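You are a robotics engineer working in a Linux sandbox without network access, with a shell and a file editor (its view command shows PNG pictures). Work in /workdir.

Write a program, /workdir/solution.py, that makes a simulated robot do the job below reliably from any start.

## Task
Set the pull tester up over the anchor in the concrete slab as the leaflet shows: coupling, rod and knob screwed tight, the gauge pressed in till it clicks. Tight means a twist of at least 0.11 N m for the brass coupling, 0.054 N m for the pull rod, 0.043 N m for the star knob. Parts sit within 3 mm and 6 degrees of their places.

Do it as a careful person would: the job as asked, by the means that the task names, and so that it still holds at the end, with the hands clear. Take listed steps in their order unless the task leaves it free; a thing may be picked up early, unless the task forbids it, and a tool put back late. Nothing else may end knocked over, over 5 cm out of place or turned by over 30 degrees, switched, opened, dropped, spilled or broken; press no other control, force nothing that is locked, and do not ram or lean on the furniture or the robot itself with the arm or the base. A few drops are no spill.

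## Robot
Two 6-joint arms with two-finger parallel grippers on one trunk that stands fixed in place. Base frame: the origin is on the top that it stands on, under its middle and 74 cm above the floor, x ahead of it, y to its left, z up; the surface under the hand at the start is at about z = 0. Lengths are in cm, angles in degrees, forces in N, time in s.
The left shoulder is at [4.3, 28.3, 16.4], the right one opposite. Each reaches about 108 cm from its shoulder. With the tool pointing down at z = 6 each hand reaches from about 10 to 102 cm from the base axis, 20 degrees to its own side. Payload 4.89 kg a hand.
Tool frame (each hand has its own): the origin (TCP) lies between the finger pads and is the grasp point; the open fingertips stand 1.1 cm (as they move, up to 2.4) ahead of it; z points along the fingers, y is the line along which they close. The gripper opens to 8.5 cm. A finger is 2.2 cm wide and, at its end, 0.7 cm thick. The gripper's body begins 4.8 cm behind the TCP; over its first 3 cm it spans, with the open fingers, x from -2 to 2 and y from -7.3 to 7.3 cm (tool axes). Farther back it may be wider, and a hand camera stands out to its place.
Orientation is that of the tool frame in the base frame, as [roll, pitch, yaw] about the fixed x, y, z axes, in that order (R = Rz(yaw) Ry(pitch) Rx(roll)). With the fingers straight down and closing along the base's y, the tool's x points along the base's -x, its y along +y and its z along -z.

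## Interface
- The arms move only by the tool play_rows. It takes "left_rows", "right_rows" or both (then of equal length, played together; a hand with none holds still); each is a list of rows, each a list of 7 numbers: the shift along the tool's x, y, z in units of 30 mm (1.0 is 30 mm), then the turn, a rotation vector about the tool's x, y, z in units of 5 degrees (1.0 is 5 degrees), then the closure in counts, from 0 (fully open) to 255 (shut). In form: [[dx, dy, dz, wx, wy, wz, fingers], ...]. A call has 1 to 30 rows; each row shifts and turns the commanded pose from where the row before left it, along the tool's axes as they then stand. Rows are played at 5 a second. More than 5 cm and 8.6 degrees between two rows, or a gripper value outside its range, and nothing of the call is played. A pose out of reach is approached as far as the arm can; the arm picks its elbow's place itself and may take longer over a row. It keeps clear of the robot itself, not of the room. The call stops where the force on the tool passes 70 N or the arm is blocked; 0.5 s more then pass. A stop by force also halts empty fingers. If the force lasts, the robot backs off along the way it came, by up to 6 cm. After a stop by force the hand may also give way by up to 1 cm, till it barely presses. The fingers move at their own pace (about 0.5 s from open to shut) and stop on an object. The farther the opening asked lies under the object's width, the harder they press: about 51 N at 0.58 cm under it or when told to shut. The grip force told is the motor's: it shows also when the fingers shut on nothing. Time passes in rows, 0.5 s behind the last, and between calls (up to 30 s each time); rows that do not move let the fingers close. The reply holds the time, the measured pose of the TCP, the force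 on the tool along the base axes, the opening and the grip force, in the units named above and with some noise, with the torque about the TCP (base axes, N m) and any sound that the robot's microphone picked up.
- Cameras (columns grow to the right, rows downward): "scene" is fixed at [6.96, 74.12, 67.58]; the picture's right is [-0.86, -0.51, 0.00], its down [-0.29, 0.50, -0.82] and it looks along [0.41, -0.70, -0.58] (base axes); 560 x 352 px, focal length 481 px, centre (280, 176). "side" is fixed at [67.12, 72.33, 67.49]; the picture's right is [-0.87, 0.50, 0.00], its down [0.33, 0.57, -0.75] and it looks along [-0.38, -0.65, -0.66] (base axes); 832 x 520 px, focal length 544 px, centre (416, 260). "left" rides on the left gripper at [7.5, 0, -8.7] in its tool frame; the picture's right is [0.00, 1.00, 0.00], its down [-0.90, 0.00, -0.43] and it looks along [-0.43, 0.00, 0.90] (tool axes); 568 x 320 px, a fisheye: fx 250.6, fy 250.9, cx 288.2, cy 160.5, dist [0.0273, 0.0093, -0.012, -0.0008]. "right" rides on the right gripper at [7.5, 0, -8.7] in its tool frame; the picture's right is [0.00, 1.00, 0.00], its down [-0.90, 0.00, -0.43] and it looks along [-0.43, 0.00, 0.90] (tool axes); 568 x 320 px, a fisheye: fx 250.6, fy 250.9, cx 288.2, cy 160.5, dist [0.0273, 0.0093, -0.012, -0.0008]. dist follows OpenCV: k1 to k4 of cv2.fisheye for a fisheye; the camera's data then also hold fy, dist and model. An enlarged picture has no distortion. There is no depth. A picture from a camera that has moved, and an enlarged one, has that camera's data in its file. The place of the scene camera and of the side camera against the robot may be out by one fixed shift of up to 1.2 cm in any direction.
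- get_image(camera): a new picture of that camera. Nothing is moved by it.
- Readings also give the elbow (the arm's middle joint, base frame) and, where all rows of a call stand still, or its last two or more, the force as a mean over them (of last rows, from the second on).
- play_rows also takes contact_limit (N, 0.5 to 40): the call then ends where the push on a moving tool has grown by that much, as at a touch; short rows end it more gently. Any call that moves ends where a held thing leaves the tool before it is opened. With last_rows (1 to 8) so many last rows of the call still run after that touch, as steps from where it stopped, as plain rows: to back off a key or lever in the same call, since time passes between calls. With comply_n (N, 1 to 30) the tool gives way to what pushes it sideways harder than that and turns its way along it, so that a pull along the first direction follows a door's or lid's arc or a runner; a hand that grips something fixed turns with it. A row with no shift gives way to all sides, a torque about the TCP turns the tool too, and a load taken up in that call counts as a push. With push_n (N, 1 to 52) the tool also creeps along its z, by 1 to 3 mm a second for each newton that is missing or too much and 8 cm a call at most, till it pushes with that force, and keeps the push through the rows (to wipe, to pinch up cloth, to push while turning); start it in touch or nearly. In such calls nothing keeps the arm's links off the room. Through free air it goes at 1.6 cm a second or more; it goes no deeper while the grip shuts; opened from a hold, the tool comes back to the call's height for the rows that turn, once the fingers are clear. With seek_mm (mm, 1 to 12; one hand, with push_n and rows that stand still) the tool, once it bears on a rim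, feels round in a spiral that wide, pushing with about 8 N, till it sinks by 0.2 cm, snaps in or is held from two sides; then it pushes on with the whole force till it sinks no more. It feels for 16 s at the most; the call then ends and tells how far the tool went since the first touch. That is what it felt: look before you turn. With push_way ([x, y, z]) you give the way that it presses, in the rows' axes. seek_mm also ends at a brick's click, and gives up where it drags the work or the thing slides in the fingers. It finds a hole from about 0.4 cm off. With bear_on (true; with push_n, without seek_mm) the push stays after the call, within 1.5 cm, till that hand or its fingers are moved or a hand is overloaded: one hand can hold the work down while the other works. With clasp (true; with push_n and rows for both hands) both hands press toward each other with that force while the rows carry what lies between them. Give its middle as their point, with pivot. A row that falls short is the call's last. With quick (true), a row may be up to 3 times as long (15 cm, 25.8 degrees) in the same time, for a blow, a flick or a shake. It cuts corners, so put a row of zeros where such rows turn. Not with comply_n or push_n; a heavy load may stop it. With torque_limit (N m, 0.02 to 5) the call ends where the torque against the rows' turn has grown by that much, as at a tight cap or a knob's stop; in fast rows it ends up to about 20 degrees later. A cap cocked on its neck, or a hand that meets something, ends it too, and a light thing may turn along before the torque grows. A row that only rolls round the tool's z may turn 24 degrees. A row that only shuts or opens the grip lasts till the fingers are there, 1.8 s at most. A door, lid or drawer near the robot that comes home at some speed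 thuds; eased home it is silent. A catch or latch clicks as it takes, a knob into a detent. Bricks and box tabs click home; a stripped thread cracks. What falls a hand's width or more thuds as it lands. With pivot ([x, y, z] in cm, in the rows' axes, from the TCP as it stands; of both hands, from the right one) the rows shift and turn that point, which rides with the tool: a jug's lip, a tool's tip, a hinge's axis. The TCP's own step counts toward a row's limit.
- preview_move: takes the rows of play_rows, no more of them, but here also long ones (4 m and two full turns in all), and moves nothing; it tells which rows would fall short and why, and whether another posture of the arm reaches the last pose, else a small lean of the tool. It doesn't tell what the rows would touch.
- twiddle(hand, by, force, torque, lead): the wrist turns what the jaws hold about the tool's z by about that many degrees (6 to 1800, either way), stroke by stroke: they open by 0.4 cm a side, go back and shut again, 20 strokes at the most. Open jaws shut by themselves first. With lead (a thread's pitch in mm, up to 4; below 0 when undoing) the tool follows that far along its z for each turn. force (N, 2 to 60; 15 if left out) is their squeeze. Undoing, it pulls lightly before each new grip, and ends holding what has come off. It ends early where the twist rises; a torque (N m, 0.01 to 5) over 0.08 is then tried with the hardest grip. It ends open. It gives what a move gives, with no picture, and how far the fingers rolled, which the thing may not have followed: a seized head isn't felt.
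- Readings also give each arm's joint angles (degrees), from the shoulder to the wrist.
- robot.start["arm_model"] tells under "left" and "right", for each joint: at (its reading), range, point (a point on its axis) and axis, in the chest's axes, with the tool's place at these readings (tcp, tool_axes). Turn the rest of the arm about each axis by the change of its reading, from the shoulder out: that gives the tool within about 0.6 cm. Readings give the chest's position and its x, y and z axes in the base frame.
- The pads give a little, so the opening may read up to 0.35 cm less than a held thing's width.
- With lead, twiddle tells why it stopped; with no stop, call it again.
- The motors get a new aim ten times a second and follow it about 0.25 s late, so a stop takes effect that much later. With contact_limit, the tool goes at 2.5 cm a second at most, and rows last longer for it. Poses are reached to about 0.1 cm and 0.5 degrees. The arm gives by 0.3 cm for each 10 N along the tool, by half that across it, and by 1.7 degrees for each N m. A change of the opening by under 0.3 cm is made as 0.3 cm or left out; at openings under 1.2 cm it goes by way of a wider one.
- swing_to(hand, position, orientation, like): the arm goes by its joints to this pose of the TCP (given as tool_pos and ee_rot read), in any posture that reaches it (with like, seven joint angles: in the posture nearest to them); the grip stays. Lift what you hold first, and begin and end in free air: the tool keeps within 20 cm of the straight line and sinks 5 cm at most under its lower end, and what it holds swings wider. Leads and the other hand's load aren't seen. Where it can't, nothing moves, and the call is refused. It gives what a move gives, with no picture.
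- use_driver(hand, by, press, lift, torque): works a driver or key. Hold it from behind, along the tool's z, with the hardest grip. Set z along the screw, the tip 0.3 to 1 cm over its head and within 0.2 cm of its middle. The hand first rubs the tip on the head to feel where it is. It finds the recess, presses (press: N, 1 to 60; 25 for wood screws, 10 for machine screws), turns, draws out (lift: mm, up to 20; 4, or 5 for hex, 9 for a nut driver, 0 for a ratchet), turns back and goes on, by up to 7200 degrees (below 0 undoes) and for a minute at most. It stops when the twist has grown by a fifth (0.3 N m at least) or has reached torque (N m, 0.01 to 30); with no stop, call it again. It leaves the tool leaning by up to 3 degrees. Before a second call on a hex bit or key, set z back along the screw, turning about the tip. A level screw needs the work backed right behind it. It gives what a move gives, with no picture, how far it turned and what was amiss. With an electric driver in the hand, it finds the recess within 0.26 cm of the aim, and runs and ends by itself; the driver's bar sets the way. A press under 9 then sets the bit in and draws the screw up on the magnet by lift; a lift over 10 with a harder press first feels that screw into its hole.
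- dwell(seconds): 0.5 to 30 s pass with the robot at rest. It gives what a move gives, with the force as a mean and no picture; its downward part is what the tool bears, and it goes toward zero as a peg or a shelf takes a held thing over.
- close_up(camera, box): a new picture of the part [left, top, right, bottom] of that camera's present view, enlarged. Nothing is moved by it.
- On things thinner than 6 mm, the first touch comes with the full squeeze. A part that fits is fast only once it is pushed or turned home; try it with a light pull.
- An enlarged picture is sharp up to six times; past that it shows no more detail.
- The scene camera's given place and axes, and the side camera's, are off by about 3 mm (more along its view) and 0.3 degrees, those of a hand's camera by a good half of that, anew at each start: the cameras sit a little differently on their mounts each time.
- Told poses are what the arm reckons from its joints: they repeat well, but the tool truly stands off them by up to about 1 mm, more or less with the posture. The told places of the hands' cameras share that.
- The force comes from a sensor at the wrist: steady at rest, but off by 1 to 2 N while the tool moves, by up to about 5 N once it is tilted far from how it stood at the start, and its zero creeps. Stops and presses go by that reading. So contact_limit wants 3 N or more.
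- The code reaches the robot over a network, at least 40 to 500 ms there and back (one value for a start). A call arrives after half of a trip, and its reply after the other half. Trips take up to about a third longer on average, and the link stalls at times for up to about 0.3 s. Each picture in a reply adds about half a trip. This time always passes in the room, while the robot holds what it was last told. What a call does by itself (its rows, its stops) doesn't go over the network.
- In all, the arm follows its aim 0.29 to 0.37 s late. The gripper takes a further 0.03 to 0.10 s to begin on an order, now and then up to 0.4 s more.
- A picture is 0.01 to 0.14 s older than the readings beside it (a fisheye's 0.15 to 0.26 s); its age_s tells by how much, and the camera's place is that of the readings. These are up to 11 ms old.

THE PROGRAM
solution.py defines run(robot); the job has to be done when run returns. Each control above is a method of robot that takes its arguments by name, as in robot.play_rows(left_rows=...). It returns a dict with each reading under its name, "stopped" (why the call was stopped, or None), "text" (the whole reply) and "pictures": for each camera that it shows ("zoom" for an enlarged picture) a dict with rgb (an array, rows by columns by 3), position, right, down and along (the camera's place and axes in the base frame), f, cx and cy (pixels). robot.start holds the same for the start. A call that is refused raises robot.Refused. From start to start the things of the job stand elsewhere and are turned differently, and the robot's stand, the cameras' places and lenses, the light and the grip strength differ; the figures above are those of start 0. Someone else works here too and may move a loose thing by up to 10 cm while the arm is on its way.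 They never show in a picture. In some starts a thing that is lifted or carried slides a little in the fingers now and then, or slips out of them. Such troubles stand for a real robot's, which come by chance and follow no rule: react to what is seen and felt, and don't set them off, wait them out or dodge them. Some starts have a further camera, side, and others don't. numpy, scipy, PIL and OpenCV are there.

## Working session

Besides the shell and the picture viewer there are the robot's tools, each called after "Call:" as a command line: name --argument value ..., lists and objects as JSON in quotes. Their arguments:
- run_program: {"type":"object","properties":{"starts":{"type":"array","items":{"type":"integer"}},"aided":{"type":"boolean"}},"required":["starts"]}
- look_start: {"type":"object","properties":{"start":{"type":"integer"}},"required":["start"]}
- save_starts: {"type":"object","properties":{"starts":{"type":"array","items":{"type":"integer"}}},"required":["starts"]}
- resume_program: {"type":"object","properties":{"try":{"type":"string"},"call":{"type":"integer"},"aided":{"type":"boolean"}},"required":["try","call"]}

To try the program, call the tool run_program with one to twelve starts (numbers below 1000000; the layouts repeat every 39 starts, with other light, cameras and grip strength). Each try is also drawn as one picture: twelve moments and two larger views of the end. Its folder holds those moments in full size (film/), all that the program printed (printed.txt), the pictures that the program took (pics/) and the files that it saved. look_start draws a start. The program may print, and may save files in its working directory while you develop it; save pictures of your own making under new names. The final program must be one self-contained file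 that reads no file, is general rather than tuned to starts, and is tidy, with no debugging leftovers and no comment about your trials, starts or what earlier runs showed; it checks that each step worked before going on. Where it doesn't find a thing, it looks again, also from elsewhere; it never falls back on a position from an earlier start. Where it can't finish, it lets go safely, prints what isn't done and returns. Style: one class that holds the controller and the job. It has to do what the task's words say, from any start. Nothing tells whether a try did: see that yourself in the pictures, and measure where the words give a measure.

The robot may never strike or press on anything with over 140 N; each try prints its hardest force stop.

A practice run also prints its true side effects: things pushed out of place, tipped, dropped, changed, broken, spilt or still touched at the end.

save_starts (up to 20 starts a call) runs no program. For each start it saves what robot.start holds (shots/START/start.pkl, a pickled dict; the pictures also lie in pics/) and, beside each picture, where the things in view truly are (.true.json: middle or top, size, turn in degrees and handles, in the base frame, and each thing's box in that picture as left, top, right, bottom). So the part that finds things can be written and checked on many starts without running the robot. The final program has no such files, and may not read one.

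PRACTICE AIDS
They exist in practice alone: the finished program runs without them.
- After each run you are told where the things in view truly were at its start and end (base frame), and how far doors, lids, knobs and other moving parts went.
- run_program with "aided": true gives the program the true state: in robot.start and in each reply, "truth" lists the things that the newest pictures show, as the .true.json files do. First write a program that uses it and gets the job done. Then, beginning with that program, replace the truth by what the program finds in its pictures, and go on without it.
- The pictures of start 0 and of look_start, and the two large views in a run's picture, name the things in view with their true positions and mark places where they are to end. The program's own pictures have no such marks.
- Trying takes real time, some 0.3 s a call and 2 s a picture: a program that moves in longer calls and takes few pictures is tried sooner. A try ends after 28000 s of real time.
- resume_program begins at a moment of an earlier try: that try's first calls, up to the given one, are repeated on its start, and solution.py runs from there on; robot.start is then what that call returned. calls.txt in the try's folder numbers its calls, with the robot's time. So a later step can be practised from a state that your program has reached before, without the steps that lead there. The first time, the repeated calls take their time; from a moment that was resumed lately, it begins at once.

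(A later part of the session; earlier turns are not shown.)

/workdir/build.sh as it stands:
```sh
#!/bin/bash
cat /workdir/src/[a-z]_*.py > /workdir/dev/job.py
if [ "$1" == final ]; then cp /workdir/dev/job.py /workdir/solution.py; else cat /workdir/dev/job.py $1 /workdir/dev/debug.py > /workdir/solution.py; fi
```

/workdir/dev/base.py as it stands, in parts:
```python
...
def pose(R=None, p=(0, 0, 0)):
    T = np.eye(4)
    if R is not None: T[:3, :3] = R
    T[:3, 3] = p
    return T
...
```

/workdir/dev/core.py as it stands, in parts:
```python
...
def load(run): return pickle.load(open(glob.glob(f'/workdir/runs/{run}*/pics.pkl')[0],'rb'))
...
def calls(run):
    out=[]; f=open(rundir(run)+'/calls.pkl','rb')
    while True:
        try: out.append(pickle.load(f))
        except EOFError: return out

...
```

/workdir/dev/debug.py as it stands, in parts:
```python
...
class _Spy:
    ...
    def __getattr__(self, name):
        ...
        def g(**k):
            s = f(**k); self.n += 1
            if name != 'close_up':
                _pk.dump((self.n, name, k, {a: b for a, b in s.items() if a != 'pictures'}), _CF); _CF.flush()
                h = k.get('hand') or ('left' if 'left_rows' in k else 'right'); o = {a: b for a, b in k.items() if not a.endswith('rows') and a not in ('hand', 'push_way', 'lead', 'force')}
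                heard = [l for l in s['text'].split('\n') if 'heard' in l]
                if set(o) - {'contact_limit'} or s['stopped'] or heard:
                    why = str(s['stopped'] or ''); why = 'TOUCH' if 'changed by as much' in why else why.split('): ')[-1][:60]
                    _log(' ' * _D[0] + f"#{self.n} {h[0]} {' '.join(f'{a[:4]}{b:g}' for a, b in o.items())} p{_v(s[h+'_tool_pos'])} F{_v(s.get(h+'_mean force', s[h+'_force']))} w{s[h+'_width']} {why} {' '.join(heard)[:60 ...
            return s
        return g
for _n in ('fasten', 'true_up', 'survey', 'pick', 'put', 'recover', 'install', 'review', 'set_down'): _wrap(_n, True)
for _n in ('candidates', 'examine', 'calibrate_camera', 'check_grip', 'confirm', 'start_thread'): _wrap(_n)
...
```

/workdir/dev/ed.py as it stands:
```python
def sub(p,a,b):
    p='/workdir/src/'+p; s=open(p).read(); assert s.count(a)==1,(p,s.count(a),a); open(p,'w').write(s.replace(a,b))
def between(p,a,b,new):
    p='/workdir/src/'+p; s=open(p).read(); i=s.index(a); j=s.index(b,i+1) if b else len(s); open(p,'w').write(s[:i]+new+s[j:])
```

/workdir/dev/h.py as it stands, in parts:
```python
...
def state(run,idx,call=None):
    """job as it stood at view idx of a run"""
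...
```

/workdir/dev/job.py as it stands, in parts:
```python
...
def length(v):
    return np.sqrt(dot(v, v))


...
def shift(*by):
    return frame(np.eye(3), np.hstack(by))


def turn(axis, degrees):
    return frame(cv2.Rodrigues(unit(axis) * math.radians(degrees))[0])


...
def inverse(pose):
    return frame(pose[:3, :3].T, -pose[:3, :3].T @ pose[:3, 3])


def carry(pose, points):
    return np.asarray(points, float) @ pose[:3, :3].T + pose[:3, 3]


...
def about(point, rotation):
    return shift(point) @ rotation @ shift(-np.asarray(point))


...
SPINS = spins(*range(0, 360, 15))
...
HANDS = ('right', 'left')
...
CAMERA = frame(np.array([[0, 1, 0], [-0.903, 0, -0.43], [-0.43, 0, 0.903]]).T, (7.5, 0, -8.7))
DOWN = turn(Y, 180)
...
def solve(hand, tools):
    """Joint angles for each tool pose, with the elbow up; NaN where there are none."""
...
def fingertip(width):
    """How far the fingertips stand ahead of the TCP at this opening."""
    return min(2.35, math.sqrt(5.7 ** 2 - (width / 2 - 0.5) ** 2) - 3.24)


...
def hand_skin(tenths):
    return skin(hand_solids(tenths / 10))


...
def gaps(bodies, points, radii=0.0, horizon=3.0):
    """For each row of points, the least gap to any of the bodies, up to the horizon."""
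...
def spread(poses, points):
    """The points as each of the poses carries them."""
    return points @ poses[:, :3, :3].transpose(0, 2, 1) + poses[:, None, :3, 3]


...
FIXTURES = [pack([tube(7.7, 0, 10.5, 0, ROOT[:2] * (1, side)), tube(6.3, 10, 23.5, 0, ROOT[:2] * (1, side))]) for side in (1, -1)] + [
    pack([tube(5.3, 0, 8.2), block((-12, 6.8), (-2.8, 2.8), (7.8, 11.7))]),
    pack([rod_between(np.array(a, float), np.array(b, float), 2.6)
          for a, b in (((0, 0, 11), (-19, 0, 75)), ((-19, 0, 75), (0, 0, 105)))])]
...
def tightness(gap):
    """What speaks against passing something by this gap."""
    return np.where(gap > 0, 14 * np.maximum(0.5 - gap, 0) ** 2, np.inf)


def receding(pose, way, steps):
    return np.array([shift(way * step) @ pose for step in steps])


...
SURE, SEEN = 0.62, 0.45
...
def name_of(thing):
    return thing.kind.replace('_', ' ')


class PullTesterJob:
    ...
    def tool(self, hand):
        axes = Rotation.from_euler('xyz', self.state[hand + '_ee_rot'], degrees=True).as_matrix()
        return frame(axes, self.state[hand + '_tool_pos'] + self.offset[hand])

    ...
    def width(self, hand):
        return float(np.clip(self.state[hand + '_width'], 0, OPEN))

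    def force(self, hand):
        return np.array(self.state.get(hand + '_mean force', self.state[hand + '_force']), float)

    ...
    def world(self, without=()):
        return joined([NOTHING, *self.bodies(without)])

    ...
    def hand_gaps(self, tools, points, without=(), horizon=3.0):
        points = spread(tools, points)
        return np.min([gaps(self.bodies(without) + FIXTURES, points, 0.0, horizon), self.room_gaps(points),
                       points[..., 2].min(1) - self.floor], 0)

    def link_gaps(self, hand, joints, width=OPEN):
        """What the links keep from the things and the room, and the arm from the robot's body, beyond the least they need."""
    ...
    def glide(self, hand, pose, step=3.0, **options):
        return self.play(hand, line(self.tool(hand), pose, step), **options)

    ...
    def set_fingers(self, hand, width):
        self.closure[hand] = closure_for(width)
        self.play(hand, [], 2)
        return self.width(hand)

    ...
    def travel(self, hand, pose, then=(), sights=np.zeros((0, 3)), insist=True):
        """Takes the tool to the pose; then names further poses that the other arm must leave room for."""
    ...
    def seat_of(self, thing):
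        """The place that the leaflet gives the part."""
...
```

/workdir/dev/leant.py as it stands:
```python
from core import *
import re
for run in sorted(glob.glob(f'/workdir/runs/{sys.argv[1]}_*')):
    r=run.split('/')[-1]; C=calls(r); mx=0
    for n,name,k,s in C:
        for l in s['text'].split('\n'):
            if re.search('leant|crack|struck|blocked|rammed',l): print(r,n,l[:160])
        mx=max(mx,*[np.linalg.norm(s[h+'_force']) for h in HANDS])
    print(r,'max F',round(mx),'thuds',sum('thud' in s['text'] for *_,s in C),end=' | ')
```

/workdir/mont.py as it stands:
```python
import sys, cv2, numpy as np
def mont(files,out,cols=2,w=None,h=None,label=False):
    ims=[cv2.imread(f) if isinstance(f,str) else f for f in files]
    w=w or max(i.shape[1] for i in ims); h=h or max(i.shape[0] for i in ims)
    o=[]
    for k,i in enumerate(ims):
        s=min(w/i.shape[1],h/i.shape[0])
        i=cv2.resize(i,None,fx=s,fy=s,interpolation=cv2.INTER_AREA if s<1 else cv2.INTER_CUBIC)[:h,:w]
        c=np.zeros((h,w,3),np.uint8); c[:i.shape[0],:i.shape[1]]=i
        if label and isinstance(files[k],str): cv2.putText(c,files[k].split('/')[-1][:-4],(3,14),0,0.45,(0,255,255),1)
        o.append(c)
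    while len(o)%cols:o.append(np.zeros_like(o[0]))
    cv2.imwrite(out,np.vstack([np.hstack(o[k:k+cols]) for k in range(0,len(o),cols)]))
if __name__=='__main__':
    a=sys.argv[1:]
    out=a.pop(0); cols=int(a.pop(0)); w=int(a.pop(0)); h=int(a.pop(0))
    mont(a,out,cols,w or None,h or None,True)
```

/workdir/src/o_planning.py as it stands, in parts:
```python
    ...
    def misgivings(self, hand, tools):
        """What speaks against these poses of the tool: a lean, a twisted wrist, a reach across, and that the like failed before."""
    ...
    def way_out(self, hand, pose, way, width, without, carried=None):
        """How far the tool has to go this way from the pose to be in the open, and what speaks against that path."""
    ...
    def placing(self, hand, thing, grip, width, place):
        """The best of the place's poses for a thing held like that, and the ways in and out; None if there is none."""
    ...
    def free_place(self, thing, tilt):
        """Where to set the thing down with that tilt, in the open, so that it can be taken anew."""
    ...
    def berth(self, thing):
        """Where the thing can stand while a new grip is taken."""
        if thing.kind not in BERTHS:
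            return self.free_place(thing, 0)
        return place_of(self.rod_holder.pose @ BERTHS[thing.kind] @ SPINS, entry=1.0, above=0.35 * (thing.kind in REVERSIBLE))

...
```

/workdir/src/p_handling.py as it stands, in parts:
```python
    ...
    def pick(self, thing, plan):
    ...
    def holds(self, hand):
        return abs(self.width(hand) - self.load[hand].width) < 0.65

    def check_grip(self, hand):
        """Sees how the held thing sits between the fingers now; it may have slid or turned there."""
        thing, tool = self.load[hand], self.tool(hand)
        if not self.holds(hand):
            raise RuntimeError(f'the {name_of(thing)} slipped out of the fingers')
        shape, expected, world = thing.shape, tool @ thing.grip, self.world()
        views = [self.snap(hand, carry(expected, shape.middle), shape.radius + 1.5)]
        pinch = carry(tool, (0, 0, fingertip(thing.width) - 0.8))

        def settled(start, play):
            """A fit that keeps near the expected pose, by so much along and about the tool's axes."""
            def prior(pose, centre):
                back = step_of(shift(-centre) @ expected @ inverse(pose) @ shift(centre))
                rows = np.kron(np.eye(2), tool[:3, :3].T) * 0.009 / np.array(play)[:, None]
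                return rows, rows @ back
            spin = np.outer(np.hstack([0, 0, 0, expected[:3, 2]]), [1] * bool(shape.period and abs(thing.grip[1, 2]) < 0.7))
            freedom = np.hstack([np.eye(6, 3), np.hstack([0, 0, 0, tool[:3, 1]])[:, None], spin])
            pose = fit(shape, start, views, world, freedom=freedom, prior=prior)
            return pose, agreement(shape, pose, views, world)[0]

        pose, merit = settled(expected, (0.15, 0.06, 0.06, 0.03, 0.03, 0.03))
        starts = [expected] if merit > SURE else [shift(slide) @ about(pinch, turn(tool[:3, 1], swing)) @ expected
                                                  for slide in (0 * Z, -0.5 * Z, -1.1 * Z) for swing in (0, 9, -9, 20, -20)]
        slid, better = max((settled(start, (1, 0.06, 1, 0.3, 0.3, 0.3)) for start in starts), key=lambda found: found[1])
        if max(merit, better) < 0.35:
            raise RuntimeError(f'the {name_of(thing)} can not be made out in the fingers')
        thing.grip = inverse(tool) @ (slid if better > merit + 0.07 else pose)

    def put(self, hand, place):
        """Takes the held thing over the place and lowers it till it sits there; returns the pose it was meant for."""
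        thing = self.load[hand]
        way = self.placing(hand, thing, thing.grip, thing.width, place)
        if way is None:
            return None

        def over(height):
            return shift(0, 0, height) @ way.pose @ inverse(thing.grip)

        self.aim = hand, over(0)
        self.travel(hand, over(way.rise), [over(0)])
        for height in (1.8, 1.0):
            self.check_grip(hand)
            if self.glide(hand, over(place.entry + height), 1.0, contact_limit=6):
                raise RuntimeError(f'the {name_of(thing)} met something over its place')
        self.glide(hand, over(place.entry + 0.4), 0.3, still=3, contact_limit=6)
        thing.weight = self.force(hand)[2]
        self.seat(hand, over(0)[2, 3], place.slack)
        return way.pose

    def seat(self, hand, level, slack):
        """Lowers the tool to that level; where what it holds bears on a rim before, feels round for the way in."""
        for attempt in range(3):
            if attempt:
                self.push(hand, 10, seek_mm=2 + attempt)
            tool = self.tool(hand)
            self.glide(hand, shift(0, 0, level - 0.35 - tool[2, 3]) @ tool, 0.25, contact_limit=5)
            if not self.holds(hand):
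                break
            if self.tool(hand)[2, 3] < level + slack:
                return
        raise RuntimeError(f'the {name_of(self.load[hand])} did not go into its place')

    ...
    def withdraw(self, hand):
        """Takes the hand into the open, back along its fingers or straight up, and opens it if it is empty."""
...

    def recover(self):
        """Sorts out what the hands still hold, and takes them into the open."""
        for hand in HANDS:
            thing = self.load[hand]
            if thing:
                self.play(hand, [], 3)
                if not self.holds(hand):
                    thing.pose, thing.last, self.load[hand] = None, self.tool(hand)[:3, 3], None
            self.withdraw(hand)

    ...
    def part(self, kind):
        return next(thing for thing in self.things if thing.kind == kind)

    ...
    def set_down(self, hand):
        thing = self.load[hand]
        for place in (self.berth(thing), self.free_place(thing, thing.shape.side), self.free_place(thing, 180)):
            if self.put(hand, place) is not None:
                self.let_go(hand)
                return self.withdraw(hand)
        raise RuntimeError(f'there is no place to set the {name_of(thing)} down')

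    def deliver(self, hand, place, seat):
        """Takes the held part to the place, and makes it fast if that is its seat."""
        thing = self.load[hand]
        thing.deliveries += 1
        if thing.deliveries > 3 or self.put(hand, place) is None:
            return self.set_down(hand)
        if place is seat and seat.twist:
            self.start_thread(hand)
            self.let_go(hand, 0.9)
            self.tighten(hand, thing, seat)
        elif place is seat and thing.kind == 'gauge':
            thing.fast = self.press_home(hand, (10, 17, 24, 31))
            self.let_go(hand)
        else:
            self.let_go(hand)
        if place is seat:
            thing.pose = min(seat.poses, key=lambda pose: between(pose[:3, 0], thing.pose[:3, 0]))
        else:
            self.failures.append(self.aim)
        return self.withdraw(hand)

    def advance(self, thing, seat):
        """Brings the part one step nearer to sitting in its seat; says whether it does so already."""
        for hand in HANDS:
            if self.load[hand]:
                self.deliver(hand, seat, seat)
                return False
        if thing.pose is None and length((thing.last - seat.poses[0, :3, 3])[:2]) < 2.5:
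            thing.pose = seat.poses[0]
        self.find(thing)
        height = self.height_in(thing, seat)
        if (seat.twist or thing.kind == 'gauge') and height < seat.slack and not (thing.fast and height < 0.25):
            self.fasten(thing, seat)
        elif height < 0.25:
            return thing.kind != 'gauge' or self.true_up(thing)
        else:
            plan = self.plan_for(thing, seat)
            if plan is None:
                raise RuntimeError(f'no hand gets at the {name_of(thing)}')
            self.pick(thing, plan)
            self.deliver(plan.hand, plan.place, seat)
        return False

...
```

```bash
cd /workdir && python - <<'E'
import sys; sys.path.insert(0,'dev')
from core import *
for r,a,b,h in (('028_start79',199,207,'right'),('028_start84',207,215,'left'),('028_start80',106,110,'right'),('028_start82',461,470,'right')):
    print(r)
    for n,name,k,s in calls(r):
        if a<=n<=b: print(' ',n,len(k.get('left_rows',k.get('right_rows',[]))),[x for x in k if 'rows' in x],round(s['time'],1),s[h+'_tool_pos'],s[h+'_width'],s[h+'_grip_force'],s[h+'_force'],s['stopped'] and s['stopped'][:30])
E
grep -A8 "put right !! the leg" runs/028_start79/log.txt | cut -c1-150;  grep -A8 "put left !! the leg" runs/028_start84/log.txt | cut -c1-150; grep -B5 -A14 "can not be made" runs/028_start82/log.txt | cut -c1-150
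```

```text
028_start79
  199 11 ['right_rows'] 683.2 [13.07, 7.13, 5.12] 3.04 0.2 [0.7, -0.2, -0.3] None
  200 2 ['right_rows'] 684.7 [13.06, 7.13, 5.13] 1.76 51.4 [0.4, -0.6, 0.9] None
  201 5 ['right_rows'] 686.6 [13.05, 7.11, 7.68] 1.76 0.0 [0.2, 0.7, -0.2] None
  202 6 ['right_rows'] 690.9 [13.03, 7.1, 15.03] 0.99 50.9 [0.5, 0.0, -1.5] None
  203 6 ['right_rows'] 693.1 [29.48, 10.35, 20.15] 0.99 51.0 [-0.1, 0.0, -0.8] None
  204 3 ['right_rows'] 694.6 [29.46, 10.34, 20.15] 0.99 50.8 [-0.1, 0.3, -0.7] None
  205 2 ['right_rows'] 696.4 [29.46, 10.34, 20.14] 8.51 0.0 [-0.2, 0.2, -0.3] None
  206 6 ['right_rows'] 698.6 [34.73, 12.63, 22.46] 8.51 0.0 [-0.2, 0.7, -1.3] None
028_start84
  207 11 ['left_rows'] 642.0 [44.52, -2.74, 5.28] 3.04 0.1 [-0.8, -0.1, -0.4] None
  208 2 ['left_rows'] 643.3 [44.52, -2.74, 5.3] 1.76 45.8 [-0.8, -0.1, 0.0] None
  209 6 ['left_rows'] 645.2 [44.53, -2.76, 7.85] 1.01 45.8 [-1.0, 0.3, 1.3] None
  210 5 ['left_rows'] 648.6 [44.51, -2.73, 13.28] 1.01 46.1 [-0.5, -0.5, -1.2] None
  211 9 ['left_rows'] 651.1 [19.24, -4.03, 20.17] 1.01 46.1 [-0.4, -0.4, -1.2] None
  212 3 ['left_rows'] 652.5 [19.26, -4.03, 20.16] 1.01 45.7 [-0.4, -0.6, -1.1] None
  213 2 ['left_rows'] 654.0 [19.26, -4.03, 20.16] 8.5 0.1 [-0.4, -0.5, -0.7] None
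  214 5 ['left_rows'] 655.8 [19.23, -3.39, 23.79] 8.5 0.1 [-0.4, 0.2, -0.3] None
028_start80
  106 9 ['right_rows'] 245.2 [53.83, -21.1, 4.78] 3.92 0.1 [-4.4, 2.7, 0.2] None
  107 11 ['right_rows'] 248.1 [55.19, -18.87, 2.58] 3.92 0.0 [-4.6, 2.3, -0.1] None
  108 2 ['right_rows'] 249.4 [55.18, -18.87, 2.59] 2.56 51.8 [-5.2, 2.6, 0.2] None
  109 6 ['right_rows'] 251.3 [55.18, -18.85, 5.1] 0.0 39.3 [-3.7, 2.9, -1.0] stopped in row 6 (right hand):
  110 3 ['right_rows'] 252.7 [55.19, -18.86, 5.11] 0.0 39.0 [-3.7, 3.2, -0.9] None
028_start82
  461 11 ['right_rows'] 1437.4 [6.35, -4.58, 2.52] 6.23 0.1 [1.6, 0.6, -0.3] None
  462 2 ['right_rows'] 1438.9 [6.35, -4.59, 2.52] 4.88 43.5 [2.0, 0.9, -0.3] None
  463 5 ['right_rows'] 1440.8 [6.47, -4.64, 4.71] 4.88 42.6 [5.1, -0.3, -11.9] None
  464 8 ['right_rows'] 1446.9 [6.26, -4.64, 16.83] 4.83 42.6 [1.4, 0.2, -1.4] None
  465 30 ['right_rows'] 1458.8 [49.13, -23.76, 12.96] 4.83 42.3 [1.5, 0.3, -1.2] None
  466 4 ['right_rows'] 1460.5 [48.4, -25.11, 11.05] 4.83 43.0 [1.9, 0.3, -1.9] None
  468 3 ['right_rows'] 1463.0 [48.39, -25.11, 11.06] 4.83 42.3 [1.9, 0.5, -1.6] None
  469 6 ['right_rows'] 1466.1 [48.29, -35.01, 11.24] 4.83 42.5 [0.2, 0.4, -2.7] None
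 put right !! the leg slipped out of the fingers
 recover  t693 #203
 examine leg v60+2 True <29.32 10.20 6.99 t0 y35> m0.77 
install leg t702 #209
 examine leg v62+2 True <43.66 41.10 -0.03 t0 y-68> m0.75 
 plan leg @<29.33 0.85 7.00 t0 y0> 50  l cost0.4 lean0 g<0.00 0.00 5.30 t180 y-90> sp1.3 st5.0 lift[0.00 0.00 10.00]  
 pick leg t712 #213
  confirm leg v64+1 <43.70 41.10 -0.03 t0 y-68>  
  #222 l cont25 p[43.54 41.02 15.32] F[-0.16 0.00 0.45] w0.0 the held thing left the tool; the commanded pose is now the  heard: thud
 put left !! the leg slipped out of the fingers
 recover  t651 #211
 examine leg v64+2 True <19.29 -4.18 6.98 t0 y6> m0.71 
install bridge t663 #218
 examine bridge v66+2 True <5.66 16.41 1.06 t14 y128> m0.71 
 plan bridge @<21.97 0.50 12.45 t0 y0> 50  l cost0.9 lean0 g<0.00 0.00 3.35 t180 y-0> sp1.3 st6.5 lift[0.00 0.00 10.00]  
 pick bridge t670 #222
  confirm bridge v68+1 <5.68 16.38 1.06 t14 y128>  
 put left t693 #230
 examine gauge v121+2 True <5.83 -4.12 3.98 t180 y-128> m0.76 
 plan gauge @<46.50 -14.50 2.47 t90 y0> 155  r cost7.6 lean155 g<0.19 -0.70 1.48 t25 y-75> sp1.3 st8.0 lift[0.00 0.00 14.00]  cpu20
 pick gauge t1405 #456
  confirm gauge v123+1 <5.87 -4.12 3.98 t180 y-128>  
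 put right t1447 #464
  check_grip right !! the gauge can not be made out in the fingers
 recover  t1460 #467
 put right t1463 #468
 set_down right t1463 #468
  put right t1463 #468
  put right t1463 #468
   check_grip right v125+1   <-2.53 0.01 -0.13 t50 y80> 
   check_grip right v126+1   <-2.74 0.02 0.48 t56 y81> 
 examine gauge v127+2 True <47.55 -35.88 2.44 t90 y-29> m0.72 
 plan gauge @<26.92 -11.10 15.80 t0 y0> 50  r cost3.4 lean45 g<-0.65 -0.18 3.70 t135 y15> sp1.3 st8.0 lift[0.00 0.00 10.00]  
 pick gauge t1492 #483
  confirm gauge v129+1 <47.55 -35.91 2.44 t90 y-29>  
 put right t1516 #491
  check_grip right v130+1   <-2.21 -0.02 3.14 t135 y21> 
  check_grip right v131+1   <-2.23 -0.03 3.14 t134 y21> 
```

```bash
cd /workdir && cat > /tmp/e.py <<'E'
import sys; sys.path.insert(0,'/workdir/dev')
from ed import *
P='p_handling.py'
sub(P,'''        return abs(self.width(hand) - self.load[hand].width) < 0.65
''','''        return self.width(hand) > 0.5
''')
sub(P,'''        """Sees how the held thing sits between the fingers now; it may have slid or turned there."""''',
'''        """Sees how the held thing sits between the fingers, where it may have slid or turned; says whether it could."""''')
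sub(P,'''        shape, expected, world = thing.shape, tool @ thing.grip, self.world()
''','''        shape, expected, world = thing.shape, tool @ thing.grip, self.world()
        same_width, thing.width = abs(self.width(hand) - thing.width) < 0.3, self.width(hand)
''')
between(P,'''        starts = [expected] if merit > SURE''','''    def put(''','''        slides, swings = ((0,), (0,)) if same_width and merit > SURE else ((0, 0.5, 1.1, 1.8, 2.5, 3.2), (0, 9, -9, 20, -20, 35, -35))
        starts = [shift(0, 0, -slide) @ about(pinch, turn(tool[:3, 1], swing)) @ expected for slide in slides for swing in swings]
        slid, better = max((settled(start, (1, 0.06, 1, 0.3, 0.3, 0.3)) for start in starts), key=lambda found: found[1])
        if max(merit, better) > 0.35:
            thing.grip = inverse(tool) @ (slid if better > merit + 0.07 else pose)
        return max(merit, better) > 0.35

''')
between(P,'''    def put(''','''    def seat(''','''    def put(self, hand, place):
        """Takes the held thing over the place and lowers it till it sits there; says whether there was a way."""
        thing = self.load[hand]
        if abs(self.width(hand) - thing.width) > 0.3:
            self.check_grip(hand)
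        way = self.placing(hand, thing, thing.grip, thing.width, place)
        if way is None:
            return False

        def over(height):
            return shift(0, 0, height) @ way.pose @ inverse(thing.grip)

        self.aim = hand, over(0)
        self.travel(hand, over(way.rise), [over(0)])
        if not place.entry:
            self.check_grip(hand)
            if not self.glide(hand, over(2.0), 0.6, still=0, contact_limit=6):
                self.glide(hand, over(-0.35), 0.25, contact_limit=5)
            return True
        for height in (1.8, 1.0):
            if not self.check_grip(hand):
                raise RuntimeError(f'the {name_of(thing)} can not be made out in the fingers')
            if self.glide(hand, over(place.entry + height), 1.0, contact_limit=6):
                raise RuntimeError(f'the {name_of(thing)} met something over its place')
        self.glide(hand, over(place.entry + 0.4), 0.3, still=3, contact_limit=6)
        thing.weight = self.force(hand)[2]
        self.seat(hand, over(0)[2, 3], place.slack)
        return True

''')
sub(P,'''        for place in (self.berth(thing), self.free_place(thing, thing.shape.side), self.free_place(thing, 180)):
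            if self.put(hand, place) is not None:
''','''        for tilt in (thing.shape.side,) if thing.kind == 'rod' else (0, thing.shape.side, 180):
            if self.put(hand, self.free_place(thing, tilt)):
''')
sub(P,"if thing.deliveries > 3 or self.put(hand, place) is None:","if thing.deliveries > 3 or not self.put(hand, place):")
sub(P,'''            if plan is None:
                raise RuntimeError(f'no hand gets at the {name_of(thing)}')
            self.pick(thing, plan)
            self.deliver(plan.hand, plan.place, seat)
''','''            if plan:
                self.pick(thing, plan)
                self.deliver(plan.hand, plan.place, seat)
            else:
                self.drag_out(thing)
''')
sub(P,'''    def recover(self):''','''    def drag_out(self, thing):
        """Sets the shut fingertips on a part that no grasp fits, and draws it toward the open."""
        plan = self.plan_drag(thing)
        if plan is None:
            raise RuntimeError(f'no hand gets at the {name_of(thing)}')
        hand, self.aim = plan.hand, (plan.hand, plan.tool)
        self.travel(hand, plan.tool @ shift(0, 0, -plan.stand), [plan.tool])
        self.set_fingers(hand, 0)
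        self.glide(hand, plan.tool @ shift(0, 0, 0.5), 0.3, contact_limit=4)
        if length(self.tool(hand)[:3, 3] - plan.tool[:3, 3]) > 0.6:
            raise RuntimeError(f'the fingers met something on their way to the {name_of(thing)}')
        self.glide(hand, plan.drag @ self.tool(hand), 0.3, push_n=5, push_way=(-self.tool(hand)[2, :3]).tolist())
        thing.pose = plan.drag @ thing.pose
        self.failures.append(self.aim)
        self.withdraw(hand)

    def recover(self):''')
s=open('/workdir/src/o_planning.py').read()
s+='''
    def plan_drag(self, thing):
        """A hand and a pose of its shut fingers on top of the thing, and the shift that takes both into the open."""
        points, bodies = carry(thing.pose, thing.shape.hull), self.bodies([thing]) + FIXTURES
        paths = SPINS[:, None] @ receding(np.eye(4), X, (1, 2, 3.5, 5)) @ SPINS[:, None].swapaxes(-1, -2)
        room = np.array([gaps(bodies, spread(path, points), horizon=6.0) for path in paths])
        paths = [paths[index] for index in np.argsort(-room[:, -1]) if room[index].min() > -0.1][:5]
        crest = points[points[:, 2] > points[:, 2].max() - 0.15]
        spots = crest.mean(0) + 0.6 * (crest[::len(crest) // 6 + 1] - crest.mean(0))
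        tools = np.vstack([shift(spot) @ SPINS @ turn(Y, lean) @ shift(0, 0, fingertip(0)) @ DOWN
                           for spot in spots for lean in (0, 12, -12, 25, -25)])
        tight = tightness(self.hand_gaps(shift(0, 0, 0.3) @ tools, hand_skin(0), [thing]))
        options = [(cost, hand, index) for hand in HANDS
                   for index, cost in enumerate(tight + self.misgivings(hand, tools)) if cost < np.inf]
        for _, hand, index in sorted(options)[:200]:
            stand, against = self.way_out(hand, tools[index], -tools[index, :3, 2], 0, [thing])
            for path in paths * bool(against < np.inf):
                joints = solve(hand, path @ tools[index])
                if (not np.isnan(joints).any() and self.link_gaps(hand, joints, 0).min() > 0
                        and self.hand_gaps(shift(0, 0, 0.3) @ path @ tools[index], hand_skin(0), [thing]).min() > 0.15):
                    return Record(hand=hand, tool=tools[index], stand=stand, drag=path[-1])
        return None
'''
open('/workdir/src/o_planning.py','w').write(s)
E
python /tmp/e.py && sed -i "s/for _n in ('fasten',/for _n in ('drag_out', 'fasten',/" dev/debug.py && ./build.sh && cat > dev/t25.py <<'E'
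from h import *
J=state('027_start44',134,502); t=J.part('washer'); t0=time.process_time(); p=J.plan_drag(t); print(p,time.process_time()-t0)
J=state('026_start40',106); t=J.part('cell'); t0=time.process_time(); p=J.plan_drag(t); print(p,time.process_time()-t0)
E
python dev/t25.py; grep calibrate runs/027_start44/log.txt; ls dev/x*.py; cat dev/x3.py | head -40
```

```text
None 5.1583745930000005
namespace(hand='right', tool=array([[-0.866, -0.5  ,  0.   , 27.834],
       [-0.5  ,  0.866,  0.   , -9.85 ],
       [-0.   ,  0.   , -1.   , 12.109],
       [ 0.   ,  0.   ,  0.   ,  1.   ]]), stand=np.float64(5.0), drag=array([[ 1.   ,  0.   ,  0.   , -4.83 ],
       [ 0.   ,  1.   ,  0.   ,  1.294],
       [ 0.   ,  0.   ,  1.   ,  0.   ],
       [ 0.   ,  0.   ,  0.   ,  1.   ]])) 0.3351880380000001
 calibrate_camera right v15+6  [0.00 0.00 -0.00][0.08 0.19 -0.40]<26.93 5.55 0.00 t0 y-0> 
 calibrate_camera left v21+6  [-0.08 0.03 0.00][0.06 -0.11 -0.16]<26.93 5.55 0.00 t0 y0> 
dev/x1.py
dev/x2.py
dev/x3.py
dev/x4.py

def run(robot):
    from PIL import Image
    J=PullTesterJob.__new__(PullTesterJob); J.robot=robot; J.state=robot.start
    J.offset=dict.fromkeys(HANDS,np.zeros(3)); J.closure=dict(right=0,left=154)
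    p=robot.get_image(camera='side')['pictures']['side']; Image.fromarray(p['rgb']).save('side_z.png')
    eye=np.array([[40,5,60.]]); pt=np.array([50,60,15.])
    best=None
    for a in range(0,360,20):
        T=gaze(eye,pt,heading(a)[None])[0]; q=solve('right',T)[0]
        if not np.isnan(q).any():
            c=np.abs(q-J.joints('right')).max()
            if best is None or c<best[0]: best=c,q
    print(best); print(J.play('right',forward('right',sweep('right',[J.joints('right'),best[1]]))[0]))
    p=robot.close_up(camera='right',box=[130,10,430,310])['pictures']['zoom']; Image.fromarray(p['rgb']).save('right_z.png')
```

```bash
cd /workdir && cat > dev/t25.py <<'E'
from h import *
J=state('027_start44',134,502); t=J.part('washer'); self=J; thing=t
points, bodies = carry(thing.pose, thing.shape.hull), self.bodies([thing]) + FIXTURES
paths = SPINS[:, None] @ receding(np.eye(4), X, (1, 2, 3.5, 5)) @ SPINS[:, None].swapaxes(-1, -2)
room = np.array([gaps(bodies, spread(path, points), horizon=6.0) for path in paths]); print(room.T.round(1))
crest = points[points[:, 2] > points[:, 2].max() - 0.15]
for f in (0.6,1.0):
  spots = crest.mean(0) + f * (crest[::len(crest) // 6 + 1] - crest.mean(0)); print(spots.round(1).tolist())
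  for lean in (0,12,-12,25,-25,40,-40):
    tools = np.vstack([shift(spot) @ SPINS @ turn(Y, lean) @ shift(0, 0, fingertip(0)) @ DOWN for spot in spots])
    g=self.hand_gaps(shift(0, 0, 0.3) @ tools, hand_skin(0), [thing]); i=g.argmax(); print(lean,g.max().round(2),(g>0).sum(),tools[i,:3,0].round(1),[J.way_out(h,tools[i],-tools[i,:3,2],0,[t]) for h in HANDS])
E
python dev/t25.py | sed 's/np.float64//g'
```

```text
[[ 0.2 -0.  -0.2 -0.2 -0.2 -0.2 -0.2 -0.2 -0.2 -0.2 -0.2 -0.1 -0.1 -0.1 -0.1 -0.1 -0.1 -0.1  0.1  0.4  0.6  0.8  0.7  0.5]
 [ 0.2 -0.2 -0.2 -0.2 -0.2 -0.2 -0.2 -0.2 -0.2 -0.2 -0.2 -0.2 -0.2 -0.2 -0.2 -0.1 -0.1 -0.   0.2  0.4  0.6  1.   1.2  0.7]
 [ 0.2 -0.2 -0.2 -0.2 -0.2 -0.2 -0.2 -0.2 -0.2 -0.2 -0.2 -0.2 -0.2 -0.2 -0.2 -0.2 -0.2 -0.2 -0.2 -0.2 -0.2  0.1  1.   1.1]
 [ 0.6 -0.2 -0.2 -0.2 -0.2 -0.2 -0.2 -0.2 -0.2 -0.2 -0.2 -0.2 -0.2 -0.2 -0.2 -0.2 -0.2 -0.2 -0.2 -0.2 -0.2 -0.2  0.6  1.7]]
[[31.9, -4.9, 0.2], [31.7, -5.0, 0.2], [32.8, -5.3, 0.2], [31.6, -5.9, 0.2], [31.9, -6.3, 0.2], [32.8, -6.4, 0.2]]
0 0.53 6 [-0. -1. -0.] [(0, inf), (0, inf)]
12 0.31 9 [0.  1.  0.2] [(0, inf), (0, inf)]
-12 0.31 9 [-0.  -1.  -0.2] [(0, inf), (0, inf)]
25 0.08 19 [0.2 0.9 0.4] [(0, inf), (0, inf)]
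-25 0.08 19 [-0.2 -0.9 -0.4] [(0, inf), (0, inf)]
40 -0.17 0 [-0.7  0.4  0.6] [(0, inf), (0, inf)]
-40 -0.17 0 [ 0.7 -0.4 -0.6] [(0, inf), (0, inf)]
[[31.5, -4.4, 0.2], [31.2, -4.7, 0.2], [33.0, -5.2, 0.2], [31.1, -6.2, 0.2], [31.6, -6.8, 0.2], [33.1, -6.9, 0.2]]
0 0.54 8 [-0. -1. -0.] [((8.0), (1.5555402390933437)), (0, inf)]
12 0.31 10 [0.3 0.9 0.2] [(0, inf), (0, inf)]
-12 0.31 10 [-0.3 -0.9 -0.2] [(0, inf), (0, inf)]
25 0.08 18 [0.5 0.8 0.4] [(0, inf), (0, inf)]
-25 0.08 18 [-0.5 -0.8 -0.4] [(0, inf), (0, inf)]
40 -0.17 0 [-0.7  0.4  0.6] [(0, inf), (0, inf)]
-40 -0.17 0 [ 0.7 -0.4 -0.6] [(0, inf), (0, inf)]
```

```bash
cd /workdir && cat > /tmp/e.py <<'E'
import sys; sys.path.insert(0,'/workdir/dev')
from ed import *
sub('o_planning.py','''        spots = crest.mean(0) + 0.6 * (crest[::len(crest) // 6 + 1] - crest.mean(0))
''','''        spots = self.random.permutation(crest)[:12]
''')
E
python /tmp/e.py; ./build.sh; cat > dev/t25.py <<'E'
from h import *
for i in range(3):
    J=state('027_start44',134,502); J.random=np.random.default_rng(i); t=J.part('washer'); t0=time.process_time(); p=J.plan_drag(t); print(p and (p.hand,p.tool[:3,3],p.tool[:3,2],p.stand,p.drag[:3,3]),time.process_time()-t0)
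    if p: t.pose=p.drag@t.pose; q=J.plan(t,J.seat_of(t),50); print(q and q.cost)
E
python dev/t25.py
cat > dev/x5.py <<'E'

def _restore(self):
    import pickle
    run,idx=_RUN
    f=open(f'/workdir/runs/{run}/views.pkl','rb'); S=[pickle.load(f) for _ in range(idx+1)]
    for t,(k,P) in zip(self.things,S[idx]['things']): t.pose=P; t.fast=P is not None and P[2,3]>6
    for d in S[30:]: self.mount[d['hand']]=inverse(d['tool']@CAMERA)@d['pose']
    self.offset['left']=np.array(_OFF); sl=self.slab.pose[:3,3]; self.room=np.array([[-28,sl[1]-64,0],[sl[0]+42,75,130.]]); self.floor=0.0
_inst=PullTesterJob.install
def _install(self,t):
    if not (t.pose is not None and t.pose[2,3]>6): _inst(self,t)
PullTesterJob.survey=_restore; PullTesterJob.install=_install
import __main__
_pjinit=PullTesterJob.__init__
def _init(self,robot):
    import pickle
    st=robot.start
    if not all(c in st.get('pictures',{}) for c in ('scene','left','right')):
        st['pictures']={c:robot.get_image(camera=c)['pictures'][c] for c in ('scene','left','right')}
    _pjinit(self,robot)
PullTesterJob.__init__=_init
_RUN=('027_start44',134); _OFF=(-0.08,0.03,0)
E
./build.sh dev/x5.py; sed -n 500,504p runs/027_start44/calls.txt | cut -c1-100
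```

```text
('left', array([33.67 , -6.429,  2.591]), array([-0., -0., -1.]), np.float64(8.0), array([ 4.83 , -1.294,  0.   ])) 4.5719011290000005
None
('right', array([33.074, -6.925,  2.591]), array([ 0.,  0., -1.]), np.float64(8.0), array([ 4.83 , -1.294,  0.   ])) 4.499167550999999
None
('left', array([33.802, -6.204,  2.591]), array([-0., -0., -1.]), np.float64(8.0), array([ 4.83 , -1.294,  0.   ])) 4.772080348999999
None
500 1310.6 s close_up
501 1314.4 s play_rows
502 1314.5 s close_up
503 1346.0 s play_rows
504 1346.1 s close_up
```

Call:
resume_program --try "027_start44" --call 502 --aided true

```text
start 44: the program crashed; ended at 1315 s after 1 calls; force stops 0; side effects: none; picture: runs/029_start44/film.png
truly, at the start (base frame, cm): tester leg middle [44.8, -0.6, 3.2], turned 43.0 degrees; tester leg middle [32.7, 19.4, 1.1], turned 139.0 degrees; tester leg middle [41.5, 12.7, 3.2], turned -99.0 degrees; tester bridge middle [19.0, 31.9, 2.5], turned 85.0 degrees; load cell middle [28.5, -36.6, 1.4], turned -7.0 degrees; thrust bearing middle [16.5, -25.6, 2.0], turned 49.0 degrees; hardened washer middle [23.7, -25.4, 2.5], turned -99.0 degrees; brass coupling middle [38.6, -0.4, 1.7], turned -25.0 degrees; pull rod middle [32.9, -12.5, 7.1], turned -99.0 degrees; star knob middle [14.7, -12.8, 3.0], turned -45.0 degrees; force gauge middle [24.3, -16.1, 3.4], turned 29.0 degrees; gauge holder middle [24.0, -18.8, 1.4], turned -99.0 degrees
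truly, at the end (base frame, cm): tester leg middle [24.3, 0.8, 10.2], turned 57.0 degrees; tester leg middle [32.4, 5.5, 10.2], turned 140.0 degrees; tester leg middle [24.3, 10.2, 10.2], turned -65.0 degrees; tester bridge middle [26.3, 6.7, 13.5], turned 30.0 degrees; load cell middle [27.0, 2.9, 16.0], turned -91.0 degrees; thrust bearing middle [27.0, 5.5, 18.0], turned 80.0 degrees; hardened washer middle [32.5, -5.6, 0.2], turned 78.0 degrees; brass coupling middle [27.0, 5.5, 8.5], turned 106.0 degrees; pull rod middle [27.0, 5.5, 14.5], turned 96.0 degrees; star knob middle [14.7, -12.8, 3.0], turned -45.0 degrees; force gauge middle [24.3, -16.1, 3.4], turned 29.0 degrees; gauge holder middle [24.0, -18.8, 1.4], turned -99.0 degrees
Traceback (most recent call last):
  File "solution.py", line 2107, in run
    _run(_Spy(robot)); _log('calls done; cpu', round(_tm.process_time()))
    ~~~~^^^^^^^^^^^^^
  File "solution.py", line 2008, in run
    PullTesterJob(robot).run()
    ~~~~~~~~~~~~~^^^^^^^
  File "solution.py", line 2027, in _init
    st['pictures']={c:robot.get_image(camera=c)['pictures'][c] for c in ('scene','left','right')}
                      ~~~~~~~~~~~~~~~^^^^^^^^^^
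  File "solution.py", line 2099, in g
    _log(' ' * _D[0] + f"#{self.n} {h[0]} {' '.join(f'{a[:4]}{b:g}' for a, b in o.items())} p{_v(s[h+'_tool_pos'])} F{_v(s.get(h+'_mean force', s[h+'_force']))} w{s[h+'_width']} {why} {' '.join(heard)[:60]}")
                                           ~~~~~~~~^^^^^^^^^^^^^^^^^^^^^^^^^^^^^^^^^^^^^^^
  File "solution.py", line 2099, in <genexpr>
    _log(' ' * _D[0] + f"#{self.n} {h[0]} {' '.join(f'{a[:4]}{b:g}' for a, b in o.items())} p{_v(s[h+'_tool_pos'])} F{_v(s.get(h+'_mean force', s[h+'_force']))} w{s[h+'_width']} {why} {' '.join(heard)[:60]}")
                                                             ^^^^^
ValueError: Unknown format code 'g' for object of type 'str'
```

```bash
cd /workdir && sed -i "s/if name != 'close_up':/if name not in ('close_up', 'get_image'):/" dev/debug.py && python - <<'E'
s=open('/workdir/dev/x5.py').read()
s=s.replace("""    _pjinit(self,robot)
""","""    if 'left_tool_pos' not in st: st.update({k:v for k,v in robot.dwell(seconds=0.5).items() if k!='pictures'})
    _pjinit(self,robot)
""")
open('/workdir/dev/x5.py','w').write(s)
E
./build.sh dev/x5.py
```

```text
(no output)
```

Call:
resume_program --try "027_start44" --call 502 --aided true

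```text
start 44: the program ran to its end; ended at 1776 s after 132 calls; force stops 0; side effects: none; picture: runs/030_start44/film.png
truly, at the start (base frame, cm): tester leg middle [44.8, -0.6, 3.2], turned 43.0 degrees; tester leg middle [32.7, 19.4, 1.1], turned 139.0 degrees; tester leg middle [41.5, 12.7, 3.2], turned -99.0 degrees; tester bridge middle [19.0, 31.9, 2.5], turned 85.0 degrees; load cell middle [28.5, -36.6, 1.4], turned -7.0 degrees; thrust bearing middle [16.5, -25.6, 2.0], turned 49.0 degrees; hardened washer middle [23.7, -25.4, 2.5], turned -99.0 degrees; brass coupling middle [38.6, -0.4, 1.7], turned -25.0 degrees; pull rod middle [32.9, -12.5, 7.1], turned -99.0 degrees; star knob middle [14.7, -12.8, 3.0], turned -45.0 degrees; force gauge middle [24.3, -16.1, 3.4], turned 29.0 degrees; gauge holder middle [24.0, -18.8, 1.4], turned -99.0 degrees
truly, at the end (base frame, cm): tester leg middle [24.3, 0.8, 10.2], turned 57.0 degrees; tester leg middle [32.4, 5.5, 10.2], turned 140.0 degrees; tester leg middle [24.3, 10.2, 10.2], turned -65.0 degrees; tester bridge middle [26.3, 6.7, 13.5], turned 30.0 degrees; load cell middle [27.0, 2.9, 16.0], turned -88.0 degrees; thrust bearing middle [27.0, 5.5, 18.0], turned 82.0 degrees; hardened washer middle [27.0, 5.5, 18.7], turned 35.0 degrees; brass coupling middle [27.0, 5.5, 8.5], turned 106.0 degrees; pull rod middle [27.0, 5.5, 14.5], turned 93.0 degrees; star knob middle [27.0, 5.5, 20.4], turned 119.0 degrees; force gauge middle [27.1, -1.2, 17.7], turned 34.0 degrees; gauge holder middle [24.0, -18.8, 1.4], turned -99.0 degrees
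The pull tester is set up.
```

```bash
cd /workdir; sed -n '1,/install knob/p' runs/030_start44/log.txt | cut -c1-170 | grep -v "plan.*None"; python dev/leant.py 030
```

```text
survey  t1314 #3
install coupling t1314 #3
install rod t1314 #3
install leg t1314 #3
install leg t1314 #3
install leg t1314 #3
install bridge t1314 #3
install cell t1314 #3
install bearing t1314 #3
install washer t1314 #3
 examine washer v0+2 True <32.47 -5.52 -0.07 t0 y-75> m0.79 
 drag_out washer t1329 #8
  #12 l cont4 p[33.94 -6.28 2.68] F[0.40 -0.50 1.10] w0.0 TOUCH 
  #13 l push5 p[38.68 -7.67 2.69] F[-1.31 -0.17 3.94] w0.0  
 examine washer v2+2 True <37.12 -6.94 0.02 t0 y-77> m0.84 
 plan washer @<26.93 5.55 18.52 t0 y0> 50  r cost2.4 lean0 g<0.00 0.00 2.40 t180 y-15> sp1.3 st8.0 lift[0.00 0.00 8.00]  cpu9
 pick washer t1392 #20
  confirm washer v4+1 <37.14 -6.92 0.02 t0 y-77>  
  #28 r cont3 p[37.14 -6.93 2.34] F[0.00 0.30 0.70] w3.4 TOUCH 
 put right t1428 #31
  check_grip right v5+1 True  <-0.00 -0.02 2.38 t180 y-15> 
  check_grip right v6+1 True  <-0.01 -0.03 2.39 t179 y-15> 
  #38 r cont5 p[26.92 5.59 20.88] F[0.60 0.00 0.80] w2.92 TOUCH 
 examine washer v7+2 True <26.92 5.61 18.52 t0 y-14> m0.76 
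install knob t1455 #47
030_start44 max F 43 thuds 0 | 
```

```bash
cd /workdir && ./build.sh && grep -c "_restore" solution.py; python -m pyflakes dev/job.py 2>&1 | head; awk '{ if (length($0)>130) n++; if (length($0)>120) m++ } END {print n, m, NR}' dev/job.py
```

```text
0
python3.13: No module named pyflakes
11 57 2008
```

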